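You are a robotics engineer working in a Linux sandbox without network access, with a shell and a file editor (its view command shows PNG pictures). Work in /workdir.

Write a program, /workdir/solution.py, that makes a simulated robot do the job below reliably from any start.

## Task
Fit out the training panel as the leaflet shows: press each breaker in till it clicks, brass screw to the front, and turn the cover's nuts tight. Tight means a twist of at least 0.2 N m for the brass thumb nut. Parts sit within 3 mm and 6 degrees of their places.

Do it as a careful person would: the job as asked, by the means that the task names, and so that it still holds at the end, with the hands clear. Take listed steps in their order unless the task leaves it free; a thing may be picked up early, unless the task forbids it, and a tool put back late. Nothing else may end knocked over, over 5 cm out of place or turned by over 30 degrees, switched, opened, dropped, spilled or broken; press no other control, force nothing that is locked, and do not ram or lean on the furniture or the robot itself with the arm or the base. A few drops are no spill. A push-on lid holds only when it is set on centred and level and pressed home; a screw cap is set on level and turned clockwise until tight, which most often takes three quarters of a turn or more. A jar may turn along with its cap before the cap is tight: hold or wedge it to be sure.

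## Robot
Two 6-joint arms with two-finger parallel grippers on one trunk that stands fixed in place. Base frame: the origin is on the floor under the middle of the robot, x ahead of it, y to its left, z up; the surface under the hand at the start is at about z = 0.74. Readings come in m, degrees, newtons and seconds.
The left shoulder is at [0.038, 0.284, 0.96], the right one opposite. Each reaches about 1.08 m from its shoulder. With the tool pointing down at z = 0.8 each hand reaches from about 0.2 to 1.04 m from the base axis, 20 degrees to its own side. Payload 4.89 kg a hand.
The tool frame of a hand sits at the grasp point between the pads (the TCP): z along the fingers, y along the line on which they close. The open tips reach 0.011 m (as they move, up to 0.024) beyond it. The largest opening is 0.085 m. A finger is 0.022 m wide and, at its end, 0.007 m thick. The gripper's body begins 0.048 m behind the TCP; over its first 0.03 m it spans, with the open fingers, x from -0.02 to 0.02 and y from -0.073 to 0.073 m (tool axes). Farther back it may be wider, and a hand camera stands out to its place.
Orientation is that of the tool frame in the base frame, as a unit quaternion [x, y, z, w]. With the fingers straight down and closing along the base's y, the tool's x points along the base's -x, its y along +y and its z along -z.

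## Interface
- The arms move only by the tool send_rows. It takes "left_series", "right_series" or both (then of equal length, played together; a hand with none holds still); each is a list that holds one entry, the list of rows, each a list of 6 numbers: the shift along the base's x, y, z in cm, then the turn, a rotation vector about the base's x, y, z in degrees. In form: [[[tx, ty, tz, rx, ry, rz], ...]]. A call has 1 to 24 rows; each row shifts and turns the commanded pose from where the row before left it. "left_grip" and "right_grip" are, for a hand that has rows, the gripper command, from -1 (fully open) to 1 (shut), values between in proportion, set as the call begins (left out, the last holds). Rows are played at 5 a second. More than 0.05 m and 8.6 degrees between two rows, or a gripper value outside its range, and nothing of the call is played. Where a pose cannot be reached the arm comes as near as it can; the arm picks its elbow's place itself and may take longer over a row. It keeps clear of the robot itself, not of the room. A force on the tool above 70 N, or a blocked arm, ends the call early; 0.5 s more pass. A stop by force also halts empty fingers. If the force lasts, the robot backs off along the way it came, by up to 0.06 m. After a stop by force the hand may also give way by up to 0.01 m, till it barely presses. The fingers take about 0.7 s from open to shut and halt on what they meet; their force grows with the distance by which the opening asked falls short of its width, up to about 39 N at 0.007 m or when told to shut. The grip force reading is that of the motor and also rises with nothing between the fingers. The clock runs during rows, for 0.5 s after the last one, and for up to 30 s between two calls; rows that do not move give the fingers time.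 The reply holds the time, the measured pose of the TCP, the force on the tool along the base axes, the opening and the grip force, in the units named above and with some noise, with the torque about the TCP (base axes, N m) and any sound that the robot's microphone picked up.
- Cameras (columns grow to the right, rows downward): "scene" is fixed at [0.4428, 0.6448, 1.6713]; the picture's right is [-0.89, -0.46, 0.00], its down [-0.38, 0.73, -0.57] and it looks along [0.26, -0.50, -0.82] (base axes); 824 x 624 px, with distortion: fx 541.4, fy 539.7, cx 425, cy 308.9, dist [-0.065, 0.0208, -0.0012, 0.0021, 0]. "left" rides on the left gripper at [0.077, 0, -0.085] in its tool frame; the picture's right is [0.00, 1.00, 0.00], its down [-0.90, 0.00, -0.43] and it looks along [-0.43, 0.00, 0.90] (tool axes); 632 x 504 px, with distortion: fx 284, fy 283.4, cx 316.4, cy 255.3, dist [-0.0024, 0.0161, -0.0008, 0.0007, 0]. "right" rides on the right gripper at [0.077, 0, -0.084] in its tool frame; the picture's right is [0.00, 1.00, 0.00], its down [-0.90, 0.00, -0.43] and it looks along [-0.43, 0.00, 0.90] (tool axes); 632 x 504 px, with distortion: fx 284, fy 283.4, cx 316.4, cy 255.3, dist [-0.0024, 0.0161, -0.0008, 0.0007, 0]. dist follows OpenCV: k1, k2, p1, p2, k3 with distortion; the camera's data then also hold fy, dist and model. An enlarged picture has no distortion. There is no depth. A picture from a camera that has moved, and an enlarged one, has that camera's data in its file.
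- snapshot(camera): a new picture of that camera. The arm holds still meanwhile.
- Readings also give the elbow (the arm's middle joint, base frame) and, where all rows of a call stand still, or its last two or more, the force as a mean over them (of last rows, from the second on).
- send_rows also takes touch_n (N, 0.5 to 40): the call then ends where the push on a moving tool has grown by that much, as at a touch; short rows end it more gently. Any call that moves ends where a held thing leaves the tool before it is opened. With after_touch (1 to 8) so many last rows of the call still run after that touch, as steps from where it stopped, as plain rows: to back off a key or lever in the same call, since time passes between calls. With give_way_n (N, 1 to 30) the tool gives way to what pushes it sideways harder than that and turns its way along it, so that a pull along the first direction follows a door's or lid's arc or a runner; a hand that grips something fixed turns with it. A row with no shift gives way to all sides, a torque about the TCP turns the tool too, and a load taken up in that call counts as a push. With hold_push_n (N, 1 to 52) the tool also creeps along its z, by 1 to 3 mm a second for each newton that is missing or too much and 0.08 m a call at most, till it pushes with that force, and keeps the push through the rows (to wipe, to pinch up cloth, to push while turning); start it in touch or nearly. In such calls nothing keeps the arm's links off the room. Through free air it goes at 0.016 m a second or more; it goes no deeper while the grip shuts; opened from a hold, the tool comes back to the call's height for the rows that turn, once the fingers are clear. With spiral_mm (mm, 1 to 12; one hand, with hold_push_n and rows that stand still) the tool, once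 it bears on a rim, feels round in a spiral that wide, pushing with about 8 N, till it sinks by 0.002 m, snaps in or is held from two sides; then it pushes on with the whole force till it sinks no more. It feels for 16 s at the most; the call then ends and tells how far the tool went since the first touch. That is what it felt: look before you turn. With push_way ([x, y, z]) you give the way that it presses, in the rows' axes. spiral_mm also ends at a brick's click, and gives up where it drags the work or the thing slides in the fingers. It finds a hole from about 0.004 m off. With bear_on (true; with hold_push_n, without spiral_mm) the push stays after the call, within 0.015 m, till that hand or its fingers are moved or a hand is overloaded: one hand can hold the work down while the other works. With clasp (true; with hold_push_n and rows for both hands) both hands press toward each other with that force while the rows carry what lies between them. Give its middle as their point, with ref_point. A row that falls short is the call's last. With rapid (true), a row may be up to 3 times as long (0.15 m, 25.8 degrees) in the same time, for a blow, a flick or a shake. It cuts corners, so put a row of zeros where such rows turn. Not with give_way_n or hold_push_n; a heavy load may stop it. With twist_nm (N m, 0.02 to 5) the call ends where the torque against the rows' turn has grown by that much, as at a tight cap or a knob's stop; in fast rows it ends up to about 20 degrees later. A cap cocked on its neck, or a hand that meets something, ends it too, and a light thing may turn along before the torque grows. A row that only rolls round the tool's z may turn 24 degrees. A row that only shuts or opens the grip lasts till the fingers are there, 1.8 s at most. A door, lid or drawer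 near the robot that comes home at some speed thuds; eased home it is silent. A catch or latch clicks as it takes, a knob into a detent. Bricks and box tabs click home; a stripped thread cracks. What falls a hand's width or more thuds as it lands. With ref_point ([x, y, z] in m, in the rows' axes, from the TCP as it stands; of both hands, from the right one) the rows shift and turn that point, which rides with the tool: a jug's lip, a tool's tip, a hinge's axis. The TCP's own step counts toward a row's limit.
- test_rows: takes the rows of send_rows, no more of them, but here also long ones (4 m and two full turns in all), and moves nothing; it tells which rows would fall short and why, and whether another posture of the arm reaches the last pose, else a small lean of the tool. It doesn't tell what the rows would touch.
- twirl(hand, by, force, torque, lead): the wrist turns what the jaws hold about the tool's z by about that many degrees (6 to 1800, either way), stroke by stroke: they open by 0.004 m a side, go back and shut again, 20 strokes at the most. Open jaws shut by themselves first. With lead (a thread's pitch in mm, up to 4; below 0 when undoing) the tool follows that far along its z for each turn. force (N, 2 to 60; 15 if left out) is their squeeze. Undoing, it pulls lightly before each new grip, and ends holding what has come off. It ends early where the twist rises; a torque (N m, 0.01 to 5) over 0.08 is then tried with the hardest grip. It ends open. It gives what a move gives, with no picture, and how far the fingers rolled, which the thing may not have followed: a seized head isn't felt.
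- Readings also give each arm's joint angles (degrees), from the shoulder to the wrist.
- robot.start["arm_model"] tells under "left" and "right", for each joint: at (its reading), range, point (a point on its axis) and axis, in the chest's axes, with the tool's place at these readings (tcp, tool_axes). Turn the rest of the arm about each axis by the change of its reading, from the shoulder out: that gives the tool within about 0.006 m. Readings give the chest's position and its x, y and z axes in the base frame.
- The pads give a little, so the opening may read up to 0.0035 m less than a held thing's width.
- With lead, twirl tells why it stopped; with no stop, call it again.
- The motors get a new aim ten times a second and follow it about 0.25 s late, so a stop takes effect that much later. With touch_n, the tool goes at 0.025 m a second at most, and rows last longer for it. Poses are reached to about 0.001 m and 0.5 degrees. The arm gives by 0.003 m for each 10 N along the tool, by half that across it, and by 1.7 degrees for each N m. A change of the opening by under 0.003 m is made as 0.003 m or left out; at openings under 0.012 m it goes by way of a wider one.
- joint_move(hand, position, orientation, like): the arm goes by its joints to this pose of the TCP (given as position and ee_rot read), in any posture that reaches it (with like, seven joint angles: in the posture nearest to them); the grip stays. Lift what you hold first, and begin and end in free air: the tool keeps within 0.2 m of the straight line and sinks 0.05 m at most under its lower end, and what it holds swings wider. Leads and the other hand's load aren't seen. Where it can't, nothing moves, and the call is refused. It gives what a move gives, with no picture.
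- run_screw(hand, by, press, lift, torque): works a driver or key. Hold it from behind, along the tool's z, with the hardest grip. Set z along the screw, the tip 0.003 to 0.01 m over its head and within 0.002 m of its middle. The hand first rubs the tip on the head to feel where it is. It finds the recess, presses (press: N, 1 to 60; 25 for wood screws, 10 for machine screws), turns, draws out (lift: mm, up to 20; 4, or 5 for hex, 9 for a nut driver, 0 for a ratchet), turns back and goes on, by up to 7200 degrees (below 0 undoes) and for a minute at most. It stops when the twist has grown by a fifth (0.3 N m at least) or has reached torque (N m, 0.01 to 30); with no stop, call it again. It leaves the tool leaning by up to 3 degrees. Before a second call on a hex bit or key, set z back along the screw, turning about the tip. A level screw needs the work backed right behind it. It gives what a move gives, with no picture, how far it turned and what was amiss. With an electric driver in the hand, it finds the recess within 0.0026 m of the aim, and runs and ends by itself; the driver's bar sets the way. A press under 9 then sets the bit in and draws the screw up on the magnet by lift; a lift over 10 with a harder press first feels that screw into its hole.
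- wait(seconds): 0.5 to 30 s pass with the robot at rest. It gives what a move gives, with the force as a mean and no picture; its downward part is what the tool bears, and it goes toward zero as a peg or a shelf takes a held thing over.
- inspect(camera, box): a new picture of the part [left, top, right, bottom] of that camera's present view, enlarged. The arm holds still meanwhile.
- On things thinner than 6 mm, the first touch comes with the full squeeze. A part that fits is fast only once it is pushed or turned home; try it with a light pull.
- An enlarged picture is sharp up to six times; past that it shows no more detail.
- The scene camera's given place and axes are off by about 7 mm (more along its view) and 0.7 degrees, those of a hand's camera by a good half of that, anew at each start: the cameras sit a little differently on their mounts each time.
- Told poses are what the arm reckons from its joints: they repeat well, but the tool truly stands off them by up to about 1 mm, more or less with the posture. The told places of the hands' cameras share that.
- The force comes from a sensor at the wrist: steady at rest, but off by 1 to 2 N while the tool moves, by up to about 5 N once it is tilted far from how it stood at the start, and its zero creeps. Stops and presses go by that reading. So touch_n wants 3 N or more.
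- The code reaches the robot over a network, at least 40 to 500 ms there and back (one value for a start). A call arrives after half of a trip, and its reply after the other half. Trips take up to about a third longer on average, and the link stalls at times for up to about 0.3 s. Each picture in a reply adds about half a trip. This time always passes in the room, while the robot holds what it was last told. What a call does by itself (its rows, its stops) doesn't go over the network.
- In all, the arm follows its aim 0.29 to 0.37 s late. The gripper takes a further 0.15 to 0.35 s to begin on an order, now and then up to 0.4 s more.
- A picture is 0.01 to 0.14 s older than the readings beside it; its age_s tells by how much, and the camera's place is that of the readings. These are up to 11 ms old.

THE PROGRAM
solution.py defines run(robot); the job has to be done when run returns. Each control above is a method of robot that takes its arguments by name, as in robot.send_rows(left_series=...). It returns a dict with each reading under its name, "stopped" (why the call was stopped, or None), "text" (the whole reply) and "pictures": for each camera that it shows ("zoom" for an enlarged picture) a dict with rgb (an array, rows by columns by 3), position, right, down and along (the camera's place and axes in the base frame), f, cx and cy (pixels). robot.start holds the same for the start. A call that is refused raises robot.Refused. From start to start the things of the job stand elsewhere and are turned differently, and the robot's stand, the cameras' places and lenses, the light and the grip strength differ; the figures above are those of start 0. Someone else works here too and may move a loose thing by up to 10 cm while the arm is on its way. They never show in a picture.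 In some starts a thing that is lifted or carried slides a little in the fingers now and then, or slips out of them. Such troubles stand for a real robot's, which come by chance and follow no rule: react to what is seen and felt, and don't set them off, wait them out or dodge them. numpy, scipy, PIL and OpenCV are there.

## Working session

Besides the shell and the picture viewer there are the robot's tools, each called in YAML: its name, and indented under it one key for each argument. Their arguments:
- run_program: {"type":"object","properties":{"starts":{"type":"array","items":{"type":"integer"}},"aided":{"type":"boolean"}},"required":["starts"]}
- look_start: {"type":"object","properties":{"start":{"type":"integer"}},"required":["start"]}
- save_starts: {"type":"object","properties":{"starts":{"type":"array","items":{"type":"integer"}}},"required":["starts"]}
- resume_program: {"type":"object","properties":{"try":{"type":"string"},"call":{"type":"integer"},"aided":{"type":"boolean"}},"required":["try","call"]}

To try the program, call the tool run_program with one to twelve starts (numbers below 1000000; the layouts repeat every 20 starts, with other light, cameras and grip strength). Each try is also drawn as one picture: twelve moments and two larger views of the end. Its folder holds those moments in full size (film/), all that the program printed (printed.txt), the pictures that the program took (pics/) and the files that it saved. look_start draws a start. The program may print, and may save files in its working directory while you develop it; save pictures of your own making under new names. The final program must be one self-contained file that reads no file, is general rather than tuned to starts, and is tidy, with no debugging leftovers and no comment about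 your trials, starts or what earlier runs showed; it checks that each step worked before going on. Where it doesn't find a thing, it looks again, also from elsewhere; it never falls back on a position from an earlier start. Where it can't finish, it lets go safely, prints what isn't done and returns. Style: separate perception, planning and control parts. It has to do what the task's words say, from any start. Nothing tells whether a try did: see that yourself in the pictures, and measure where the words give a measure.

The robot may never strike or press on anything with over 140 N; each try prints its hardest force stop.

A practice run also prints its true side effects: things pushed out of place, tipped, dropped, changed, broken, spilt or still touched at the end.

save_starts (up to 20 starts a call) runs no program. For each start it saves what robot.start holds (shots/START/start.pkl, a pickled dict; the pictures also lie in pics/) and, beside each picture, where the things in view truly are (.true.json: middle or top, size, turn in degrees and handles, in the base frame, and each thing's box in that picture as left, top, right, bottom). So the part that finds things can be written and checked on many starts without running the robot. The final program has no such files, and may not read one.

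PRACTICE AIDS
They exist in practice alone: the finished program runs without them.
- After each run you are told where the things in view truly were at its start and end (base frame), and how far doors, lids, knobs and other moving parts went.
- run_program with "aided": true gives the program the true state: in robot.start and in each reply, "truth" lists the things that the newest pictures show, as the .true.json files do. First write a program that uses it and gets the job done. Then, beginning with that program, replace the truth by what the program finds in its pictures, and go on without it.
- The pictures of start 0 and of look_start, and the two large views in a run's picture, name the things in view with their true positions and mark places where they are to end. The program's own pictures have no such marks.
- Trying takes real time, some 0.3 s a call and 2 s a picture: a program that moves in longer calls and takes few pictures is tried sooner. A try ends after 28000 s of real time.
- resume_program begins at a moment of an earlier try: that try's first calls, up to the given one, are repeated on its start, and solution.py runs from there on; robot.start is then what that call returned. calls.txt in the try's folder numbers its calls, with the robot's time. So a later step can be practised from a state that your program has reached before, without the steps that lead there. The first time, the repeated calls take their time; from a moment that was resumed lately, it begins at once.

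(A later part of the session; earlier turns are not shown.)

run_program:
  starts: [68,69,70,71,72,73,74,75]

```text
start 68: the program ran to its end; ended at 1069 s after 321 calls; force stops 0; side effects: none; picture: runs/023_start68/film.png
truly, at the start (base frame, m): training panel middle [0.7, 0.062, 0.776], turned -95.0 degrees; neutral bar middle [0.65, 0.332, 0.762], turned 0.0 degrees; ground bar middle [0.522, 0.256, 0.753], turned 96.0 degrees; panel cover middle [0.725, 0.444, 0.774], turned 0.0 degrees; main breaker middle [0.753, -0.168, 0.783], turned -90.0 degrees; twenty amp breaker middle [0.633, -0.204, 0.783], turned -90.0 degrees; fifteen amp breaker middle [0.753, -0.302, 0.783], turned -90.0 degrees; ground fault breaker middle [0.753, -0.358, 0.783], turned -90.0 degrees; fifteen amp breaker middle [0.753, -0.246, 0.783], turned -90.0 degrees; twenty amp breaker middle [0.633, -0.308, 0.783], turned -90.0 degrees; twenty amp breaker middle [0.633, -0.152, 0.783], turned -90.0 degrees; ground fault breaker middle [0.633, -0.256, 0.783], turned -90.0 degrees; fifteen amp breaker middle [0.633, -0.36, 0.783], turned -90.0 degrees; brass thumb nut middle [0.748, 0.308, 0.759], turned -99.0 degrees; brass thumb nut middle [0.83, 0.31, 0.759], turned -90.0 degrees; breaker board middle [0.695, -0.256, 0.744], turned -90.0 degrees
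truly, at the end (base frame, m): training panel middle [0.7, 0.062, 0.776], turned -95.0 degrees; neutral bar middle [0.768, 0.139, 0.761], turned -95.0 degrees; ground bar middle [0.632, -0.014, 0.761], turned 85.0 degrees; panel cover middle [0.699, 0.062, 0.812], turned -95.0 degrees; main breaker middle [0.71, 0.188, 0.784], turned -94.0 degrees; twenty amp breaker middle [0.696, 0.006, 0.784], turned -95.0 degrees; fifteen amp breaker middle [0.698, 0.034, 0.784], turned -94.0 degrees; ground fault breaker middle [0.691, -0.05, 0.784], turned -95.0 degrees; fifteen amp breaker middle [0.704, 0.118, 0.784], turned -95.0 degrees; twenty amp breaker middle [0.693, -0.022, 0.784], turned -94.0 degrees; twenty amp breaker middle [0.707, 0.146, 0.784], turned -94.0 degrees; ground fault breaker middle [0.702, 0.09, 0.784], turned -94.0 degrees; fifteen amp breaker middle [0.689, -0.077, 0.784], turned -95.0 degrees; brass thumb nut middle [0.762, 0.057, 0.809], turned -116.0 degrees; brass thumb nut middle [0.638, 0.067, 0.809], turned -100.0 degrees
The panel is fitted out.

start 69: the program ran to its end; ended at 1103 s after 329 calls; force stops 0; side effects: none; picture: runs/023_start69/film.png
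truly, at the start (base frame, m): training panel middle [0.668, 0.083, 0.776], turned -93.0 degrees; neutral bar middle [0.65, 0.332, 0.762], turned 0.0 degrees; ground bar middle [0.65, 0.288, 0.762], turned 0.0 degrees; panel cover middle [0.725, 0.444, 0.774], turned 0.0 degrees; main breaker middle [0.756, -0.189, 0.783], turned -92.0 degrees; twenty amp breaker middle [0.635, -0.221, 0.783], turned -92.0 degrees; fifteen amp breaker middle [0.752, -0.323, 0.783], turned -92.0 degrees; ground fault breaker middle [0.75, -0.379, 0.783], turned -92.0 degrees; fifteen amp breaker middle [0.754, -0.267, 0.783], turned -92.0 degrees; twenty amp breaker middle [0.632, -0.325, 0.783], turned -92.0 degrees; twenty amp breaker middle [0.62, -0.149, 0.761], turned 95.0 degrees; ground fault breaker middle [0.633, -0.273, 0.783], turned -92.0 degrees; fifteen amp breaker middle [0.63, -0.377, 0.783], turned -92.0 degrees; brass thumb nut middle [0.76, 0.31, 0.759], turned -90.0 degrees; brass thumb nut middle [0.83, 0.31, 0.759], turned -90.0 degrees; breaker board middle [0.695, -0.275, 0.744], turned -92.0 degrees
truly, at the end (base frame, m): training panel middle [0.668, 0.083, 0.776], turned -93.0 degrees; neutral bar middle [0.733, 0.162, 0.761], turned -93.0 degrees; ground bar middle [0.602, 0.003, 0.761], turned -93.0 degrees; panel cover middle [0.668, 0.082, 0.812], turned -93.0 degrees; main breaker middle [0.673, 0.209, 0.784], turned -92.0 degrees; twenty amp breaker middle [0.671, 0.167, 0.784], turned -92.0 degrees; fifteen amp breaker middle [0.666, 0.055, 0.784], turned -92.0 degrees; ground fault breaker middle [0.663, -0.029, 0.784], turned -92.0 degrees; fifteen amp breaker middle [0.67, 0.139, 0.784], turned -93.0 degrees; twenty amp breaker middle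 [0.665, 0.027, 0.784], turned -93.0 degrees; twenty amp breaker middle [0.664, -0.001, 0.784], turned -93.0 degrees; ground fault breaker middle [0.669, 0.111, 0.784], turned -92.0 degrees; fifteen amp breaker middle [0.661, -0.057, 0.784], turned -93.0 degrees; brass thumb nut middle [0.606, 0.085, 0.809], turned -121.0 degrees; brass thumb nut middle [0.73, 0.08, 0.809], turned -124.0 degrees
The panel is fitted out.

start 70: the program ran to its end; ended at 1164 s after 359 calls; force stops 0; side effects: none; picture: runs/023_start70/film.png
truly, at the start (base frame, m): training panel middle [0.601, 0.066, 0.776], turned 153.0 degrees; neutral bar middle [0.519, 0.346, 0.762], turned -3.0 degrees; ground bar middle [0.583, 0.291, 0.762], turned -2.0 degrees; panel cover middle [0.664, 0.444, 0.774], turned -2.0 degrees; main breaker middle [0.703, -0.168, 0.783], turned -90.0 degrees; twenty amp breaker middle [0.583, -0.204, 0.783], turned -90.0 degrees; fifteen amp breaker middle [0.691, -0.295, 0.761], turned 84.0 degrees; ground fault breaker middle [0.703, -0.358, 0.783], turned -90.0 degrees; fifteen amp breaker middle [0.703, -0.246, 0.783], turned -90.0 degrees; twenty amp breaker middle [0.583, -0.308, 0.783], turned -90.0 degrees; twenty amp breaker middle [0.585, -0.135, 0.761], turned 87.0 degrees; ground fault breaker middle [0.583, -0.256, 0.783], turned -90.0 degrees; fifteen amp breaker middle [0.583, -0.36, 0.783], turned -90.0 degrees; brass thumb nut middle [0.694, 0.309, 0.759], turned -92.0 degrees; brass thumb nut middle [0.77, 0.322, 0.759], turned 5.0 degrees; breaker board middle [0.645, -0.256, 0.744], turned -90.0 degrees
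truly, at the end (base frame, m): training panel middle [0.601, 0.066, 0.776], turned 153.0 degrees; neutral bar middle [0.646, -0.027, 0.761], turned -27.0 degrees; ground bar middle [0.556, 0.158, 0.761], turned -27.0 degrees; panel cover middle [0.601, 0.066, 0.812], turned -28.0 degrees; main breaker middle [0.713, 0.008, 0.784], turned 153.0 degrees; twenty amp breaker middle [0.676, 0.027, 0.784], turned 153.0 degrees; fifteen amp breaker middle [0.476, 0.129, 0.784], turned 153.0 degrees; ground fault breaker middle [0.501, 0.117, 0.784], turned 153.0 degrees; fifteen amp breaker middle [0.651, 0.04, 0.784], turned 153.0 degrees; twenty amp breaker middle [0.551, 0.091, 0.784], turned 153.0 degrees; twenty amp breaker middle [0.526, 0.104, 0.784], turned 152.0 degrees; ground fault breaker middle [0.626, 0.053, 0.784], turned 153.0 degrees; fifteen amp breaker middle [0.576, 0.078, 0.784], turned 153.0 degrees; brass thumb nut middle [0.573, 0.01, 0.809], turned -152.0 degrees; brass thumb nut middle [0.629, 0.121, 0.809], turned -63.0 degrees; cover board middle [0.662, 0.396, 0.749], turned -92.0 degrees
The panel is fitted out.

start 71: the program ran to its end; ended at 1170 s after 334 calls; force stops 0; side effects: none; picture: runs/023_start71/film.png
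truly, at the start (base frame, m): training panel middle [0.768, 0.028, 0.776], turned -88.0 degrees; neutral bar middle [0.7, 0.282, 0.762], turned 0.0 degrees; ground bar middle [0.7, 0.238, 0.762], turned 0.0 degrees; panel cover middle [0.775, 0.394, 0.774], turned 0.0 degrees; main breaker middle [0.8, -0.254, 0.783], turned -91.0 degrees; twenty amp breaker middle [0.679, -0.288, 0.783], turned -91.0 degrees; fifteen amp breaker middle [0.798, -0.388, 0.783], turned -91.0 degrees; ground fault breaker middle [0.797, -0.444, 0.783], turned -91.0 degrees; fifteen amp breaker middle [0.799, -0.332, 0.783], turned -91.0 degrees; twenty amp breaker middle [0.678, -0.392, 0.783], turned -91.0 degrees; twenty amp breaker middle [0.68, -0.236, 0.783], turned -91.0 degrees; ground fault breaker middle [0.679, -0.34, 0.783], turned -91.0 degrees; fifteen amp breaker middle [0.677, -0.444, 0.783], turned -91.0 degrees; brass thumb nut middle [0.797, 0.244, 0.759], turned 85.0 degrees; brass thumb nut middle [0.874, 0.24, 0.759], turned 179.0 degrees; breaker board middle [0.741, -0.341, 0.744], turned -91.0 degrees
truly, at the end (base frame, m): training panel middle [0.768, 0.028, 0.776], turned -88.0 degrees; neutral bar middle [0.828, 0.112, 0.761], turned -88.0 degrees; ground bar middle [0.709, -0.055, 0.761], turned -88.0 degrees; panel cover middle [0.768, 0.028, 0.812], turned -88.0 degrees; main breaker middle [0.764, 0.154, 0.784], turned -89.0 degrees; twenty amp breaker middle [0.77, -0.028, 0.784], turned -88.0 degrees; fifteen amp breaker middle [0.769, 0.0, 0.784], turned -88.0 degrees; ground fault breaker middle [0.772, -0.084, 0.784], turned -89.0 degrees; fifteen amp breaker middle [0.766, 0.084, 0.784], turned -88.0 degrees; twenty amp breaker middle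 [0.771, -0.056, 0.784], turned -88.0 degrees; twenty amp breaker middle [0.766, 0.112, 0.784], turned -88.0 degrees; ground fault breaker middle [0.767, 0.056, 0.784], turned -88.0 degrees; fifteen amp breaker middle [0.772, -0.112, 0.784], turned -88.0 degrees; brass thumb nut middle [0.706, 0.026, 0.809], turned 66.0 degrees; brass thumb nut middle [0.83, 0.03, 0.809], turned 126.0 degrees; folded blue t-shirt middle [0.553, 0.806, 0.769], turned -89.0 degrees
The panel is fitted out.

start 72: the program ran to its end; ended at 1222 s after 371 calls; force stops 0; side effects: none; picture: runs/023_start72/film.png
truly, at the start (base frame, m): training panel middle [0.613, 0.06, 0.776], turned 84.0 degrees; neutral bar middle [0.584, 0.33, 0.762], turned -179.0 degrees; ground bar middle [0.596, 0.281, 0.762], turned 6.0 degrees; panel cover middle [0.656, 0.444, 0.774], turned 6.0 degrees; main breaker middle [0.703, -0.168, 0.783], turned -90.0 degrees; twenty amp breaker middle [0.583, -0.204, 0.783], turned -90.0 degrees; fifteen amp breaker middle [0.703, -0.302, 0.783], turned -90.0 degrees; ground fault breaker middle [0.703, -0.358, 0.783], turned -90.0 degrees; fifteen amp breaker middle [0.703, -0.246, 0.783], turned -90.0 degrees; twenty amp breaker middle [0.583, -0.308, 0.783], turned -90.0 degrees; twenty amp breaker middle [0.583, -0.152, 0.783], turned -90.0 degrees; ground fault breaker middle [0.594, -0.251, 0.783], turned 81.0 degrees; fifteen amp breaker middle [0.583, -0.36, 0.783], turned -90.0 degrees; brass thumb nut middle [0.703, 0.314, 0.759], turned -84.0 degrees; brass thumb nut middle [0.773, 0.321, 0.759], turned -84.0 degrees; cover board middle [0.66, 0.396, 0.749], turned -84.0 degrees
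truly, at the end (base frame, m): training panel middle [0.613, 0.06, 0.776], turned 84.0 degrees; neutral bar middle [0.542, -0.015, 0.761], turned 84.0 degrees; ground bar middle [0.684, 0.134, 0.761], turned -96.0 degrees; panel cover middle [0.613, 0.06, 0.812], turned -96.0 degrees; main breaker middle [0.599, -0.065, 0.784], turned 84.0 degrees; twenty amp breaker middle [0.619, 0.116, 0.784], turned 83.0 degrees; fifteen amp breaker middle [0.616, 0.088, 0.784], turned 83.0 degrees; ground fault breaker middle [0.61, 0.032, 0.784], turned 83.0 degrees; fifteen amp breaker middle [0.629, 0.199, 0.784], turned 84.0 degrees; twenty amp breaker middle [0.603, -0.023, 0.784], turned 84.0 degrees; twenty amp breaker middle [0.622, 0.143, 0.784], turned 83.0 degrees; ground fault breaker middle [0.625, 0.171, 0.784], turned 83.0 degrees; fifteen amp breaker middle [0.607, 0.004, 0.784], turned 83.0 degrees; brass thumb nut middle [0.674, 0.053, 0.809], turned -116.0 degrees; brass thumb nut middle [0.551, 0.067, 0.809], turned -170.0 degrees; cover board middle [0.66, 0.396, 0.749], turned -84.0 degrees
Looking again: the thumb nut slipped from the grip.
The panel is fitted out.

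start 73: the program ran to its end; ended at 1117 s after 351 calls; force stops 0; side effects: none; picture: runs/023_start73/film.png
truly, at the start (base frame, m): training panel middle [0.617, -0.034, 0.776], turned -94.0 degrees; neutral bar middle [0.378, 0.141, 0.753], turned 67.0 degrees; ground bar middle [0.517, 0.201, 0.762], turned 75.0 degrees; panel cover middle [0.625, 0.344, 0.774], turned 0.0 degrees; main breaker middle [0.653, -0.268, 0.783], turned -90.0 degrees; twenty amp breaker middle [0.533, -0.304, 0.783], turned -90.0 degrees; fifteen amp breaker middle [0.653, -0.402, 0.783], turned -90.0 degrees; ground fault breaker middle [0.653, -0.458, 0.783], turned -90.0 degrees; fifteen amp breaker middle [0.653, -0.346, 0.783], turned -90.0 degrees; twenty amp breaker middle [0.533, -0.408, 0.783], turned -90.0 degrees; twenty amp breaker middle [0.533, -0.252, 0.783], turned -90.0 degrees; ground fault breaker middle [0.533, -0.356, 0.783], turned -90.0 degrees; fifteen amp breaker middle [0.511, -0.48, 0.761], turned -116.0 degrees; brass thumb nut middle [0.64, 0.219, 0.759], turned 159.0 degrees; brass thumb nut middle [0.73, 0.21, 0.759], turned -90.0 degrees; breaker board middle [0.595, -0.356, 0.744], turned -90.0 degrees
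truly, at the end (base frame, m): training panel middle [0.617, -0.034, 0.776], turned -94.0 degrees; neutral bar middle [0.684, 0.043, 0.761], turned 86.0 degrees; ground bar middle [0.549, -0.111, 0.761], turned 86.0 degrees; panel cover middle [0.617, -0.034, 0.812], turned -94.0 degrees; main breaker middle [0.626, 0.091, 0.784], turned -94.0 degrees; twenty amp breaker middle [0.613, -0.09, 0.784], turned -94.0 degrees; fifteen amp breaker middle [0.615, -0.062, 0.784], turned -94.0 degrees; ground fault breaker middle [0.609, -0.146, 0.784], turned -94.0 degrees; fifteen amp breaker middle [0.621, 0.021, 0.784], turned -94.0 degrees; twenty amp breaker middle [0.611, -0.118, 0.784], turned -94.0 degrees; twenty amp breaker middle [0.623, 0.049, 0.784], turned -94.0 degrees; ground fault breaker middle [0.619, -0.007, 0.784], turned -94.0 degrees; fifteen amp breaker middle [0.607, -0.174, 0.784], turned -94.0 degrees; brass thumb nut middle [0.679, -0.039, 0.809], turned 124.0 degrees; brass thumb nut middle [0.555, -0.03, 0.809], turned -132.0 degrees; folded blue t-shirt middle [0.403, 0.756, 0.769], turned -89.0 degrees
The panel is fitted out.

start 74: the program ran to its end; ended at 2407 s after 760 calls; force stops 0; side effects: none; picture: runs/023_start74/film.png
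truly, at the start (base frame, m): training panel middle [0.748, 0.068, 0.776], turned -88.0 degrees; neutral bar middle [0.752, 0.335, 0.762], turned -179.0 degrees; ground bar middle [0.748, 0.281, 0.762], turned 4.0 degrees; panel cover middle [0.812, 0.442, 0.774], turned 4.0 degrees; main breaker middle [0.866, -0.183, 0.783], turned -92.0 degrees; twenty amp breaker middle [0.744, -0.213, 0.783], turned -92.0 degrees; fifteen amp breaker middle [0.86, -0.317, 0.783], turned -92.0 degrees; ground fault breaker middle [0.873, -0.378, 0.761], turned 20.0 degrees; fifteen amp breaker middle [0.862, -0.261, 0.783], turned -92.0 degrees; twenty amp breaker middle [0.74, -0.317, 0.783], turned -92.0 degrees; twenty amp breaker middle [0.746, -0.161, 0.783], turned -92.0 degrees; ground fault breaker middle [0.742, -0.265, 0.783], turned -92.0 degrees; fifteen amp breaker middle [0.737, -0.369, 0.783], turned -92.0 degrees; brass thumb nut middle [0.856, 0.311, 0.759], turned -86.0 degrees; brass thumb nut middle [0.936, 0.307, 0.759], turned 42.0 degrees; breaker board middle [0.804, -0.268, 0.744], turned -92.0 degrees
truly, at the end (base frame, m): training panel middle [0.748, 0.068, 0.776], turned -88.0 degrees; neutral bar middle [0.808, 0.151, 0.761], turned 92.0 degrees; ground bar middle [0.689, -0.017, 0.761], turned -88.0 degrees; panel cover middle [0.748, 0.068, 0.812], turned -88.0 degrees; main breaker middle [0.745, 0.194, 0.784], turned -88.0 degrees; twenty amp breaker middle [0.75, 0.012, 0.784], turned -88.0 degrees; fifteen amp breaker middle [0.749, 0.04, 0.784], turned -88.0 degrees; ground fault breaker middle [0.752, -0.044, 0.784], turned 92.0 degrees; fifteen amp breaker middle [0.747, 0.124, 0.784], turned -88.0 degrees; twenty amp breaker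 middle [0.751, -0.016, 0.784], turned -88.0 degrees; twenty amp breaker middle [0.746, 0.152, 0.784], turned -88.0 degrees; ground fault breaker middle [0.747, 0.096, 0.784], turned -88.0 degrees; fifteen amp breaker middle [0.752, -0.072, 0.784], turned -89.0 degrees; brass thumb nut middle [0.81, 0.069, 0.809], turned -118.0 degrees; brass thumb nut middle [0.686, 0.066, 0.809], turned -7.0 degrees
Looking again: the blue breaker slipped from the grip.
Looking again: the yellow breaker slipped from the grip.
Looking again: no way is seen to bring the yellow breaker.
Looking again: no way is seen to bring the yellow breaker.
Looking again: no way is seen to bring the yellow breaker.
Looking again: no way is seen to bring the yellow breaker.
Looking again: no way is seen to bring the yellow breaker.
Looking again: no way is seen to bring the yellow breaker.
The panel is fitted out.

start 75: the program ran to its end; ended at 1265 s after 365 calls; force stops 0; side effects: none; picture: runs/023_start75/film.png
truly, at the start (base frame, m): training panel middle [0.606, 0.019, 0.776], turned 127.0 degrees; neutral bar middle [0.6, 0.282, 0.762], turned 0.0 degrees; ground bar middle [0.511, 0.252, 0.76], turned -178.0 degrees; panel cover middle [0.675, 0.394, 0.774], turned 0.0 degrees; main breaker middle [0.694, -0.247, 0.783], turned -84.0 degrees; twenty amp breaker middle [0.578, -0.295, 0.783], turned -84.0 degrees; fifteen amp breaker middle [0.707, -0.381, 0.783], turned -84.0 degrees; ground fault breaker middle [0.712, -0.436, 0.783], turned -84.0 degrees; fifteen amp breaker middle [0.701, -0.325, 0.783], turned -84.0 degrees; twenty amp breaker middle [0.561, -0.402, 0.761], turned -108.0 degrees; twenty amp breaker middle [0.573, -0.243, 0.783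], turned -84.0 degrees; ground fault breaker middle [0.583, -0.346, 0.783], turned -84.0 degrees; fifteen amp breaker middle [0.593, -0.45, 0.783], turned -84.0 degrees; brass thumb nut middle [0.71, 0.26, 0.759], turned -90.0 degrees; brass thumb nut middle [0.762, 0.266, 0.759], turned 159.0 degrees; breaker board middle [0.644, -0.34, 0.744], turned -84.0 degrees
truly, at the end (base frame, m): training panel middle [0.606, 0.019, 0.776], turned 127.0 degrees; neutral bar middle [0.606, -0.084, 0.761], turned -53.0 degrees; ground bar middle [0.606, 0.121, 0.761], turned 127.0 degrees; panel cover middle [0.606, 0.019, 0.812], turned -53.0 degrees; main breaker middle [0.682, -0.081, 0.784], turned 127.0 degrees; twenty amp breaker middle [0.572, 0.064, 0.784], turned 127.0 degrees; fifteen amp breaker middle [0.589, 0.041, 0.784], turned 127.0 degrees; ground fault breaker middle [0.623, -0.003, 0.784], turned 127.0 degrees; fifteen amp breaker middle [0.521, 0.13, 0.784], turned 127.0 degrees; twenty amp breaker middle [0.555, 0.086, 0.784], turned 127.0 degrees; twenty amp breaker middle [0.657, -0.048, 0.784], turned 127.0 degrees; ground fault breaker middle [0.538, 0.108, 0.784], turned 127.0 degrees; fifteen amp breaker middle [0.64, -0.026, 0.784], turned 127.0 degrees; brass thumb nut middle [0.655, 0.056, 0.809], turned 178.0 degrees; brass thumb nut middle [0.557, -0.019, 0.809], turned 88.0 degrees; folded blue t-shirt middle [0.454, 0.806, 0.769], turned -89.0 degrees
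The panel is fitted out.
```

```bash
cd /workdir; ls runs | tail -30; md5sum solution.py; wc -l src/*
```

```text
017_start49
017_start54
017_start56
018_start49
019_start54
020_start42
020_start43
020_start48
020_start50
020_start51
020_start55
020_start57
020_start59
021_start57
022_start60
022_start61
022_start62
022_start63
022_start64
022_start65
022_start66
022_start67
023_start68
023_start69
023_start70
023_start71
023_start72
023_start73
023_start74
023_start75
b516d0ea6f9f2c0461c7f12c2660e6ce  solution.py
  101 src/a_geometry.py
  165 src/b_shape.py
  182 src/c_models.py
  623 src/d_perception.py
  348 src/e_planning.py
  566 src/f_control.py
 1985 total
```

```bash
cd /workdir; cat runs/023_start74/printed.txt; ls runs/023_start74; ls runs/023_start74/pics | wc -l; head -30 runs/023_start74/calls.txt
```

```text
Looking again: the blue breaker slipped from the grip.
Looking again: the yellow breaker slipped from the grip.
Looking again: no way is seen to bring the yellow breaker.
Looking again: no way is seen to bring the yellow breaker.
Looking again: no way is seen to bring the yellow breaker.
Looking again: no way is seen to bring the yellow breaker.
Looking again: no way is seen to bring the yellow breaker.
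Looking again: no way is seen to bring the yellow breaker.
The panel is fitted out.
calls.txt
film
film.png
pics
printed.txt
solution.py
472
1 3.1 s send_rows
2 5.2 s send_rows
3 5.5 s inspect
4 8.3 s send_rows
5 8.6 s inspect
6 11.4 s send_rows
7 11.7 s inspect
8 14.5 s send_rows
9 14.9 s inspect
10 18.7 s send_rows
11 20.9 s send_rows
12 21.2 s inspect
13 24.0 s send_rows
14 24.2 s inspect
15 27.0 s send_rows
16 27.3 s inspect
17 30.0 s send_rows
18 30.4 s inspect
19 49.0 s send_rows
20 49.3 s inspect
21 55.8 s send_rows
22 56.1 s inspect
23 59.7 s send_rows
24 60.0 s inspect
25 62.9 s send_rows
26 63.3 s inspect
27 68.0 s send_rows
28 68.3 s inspect
29 72.9 s send_rows
30 73.2 s inspect
```

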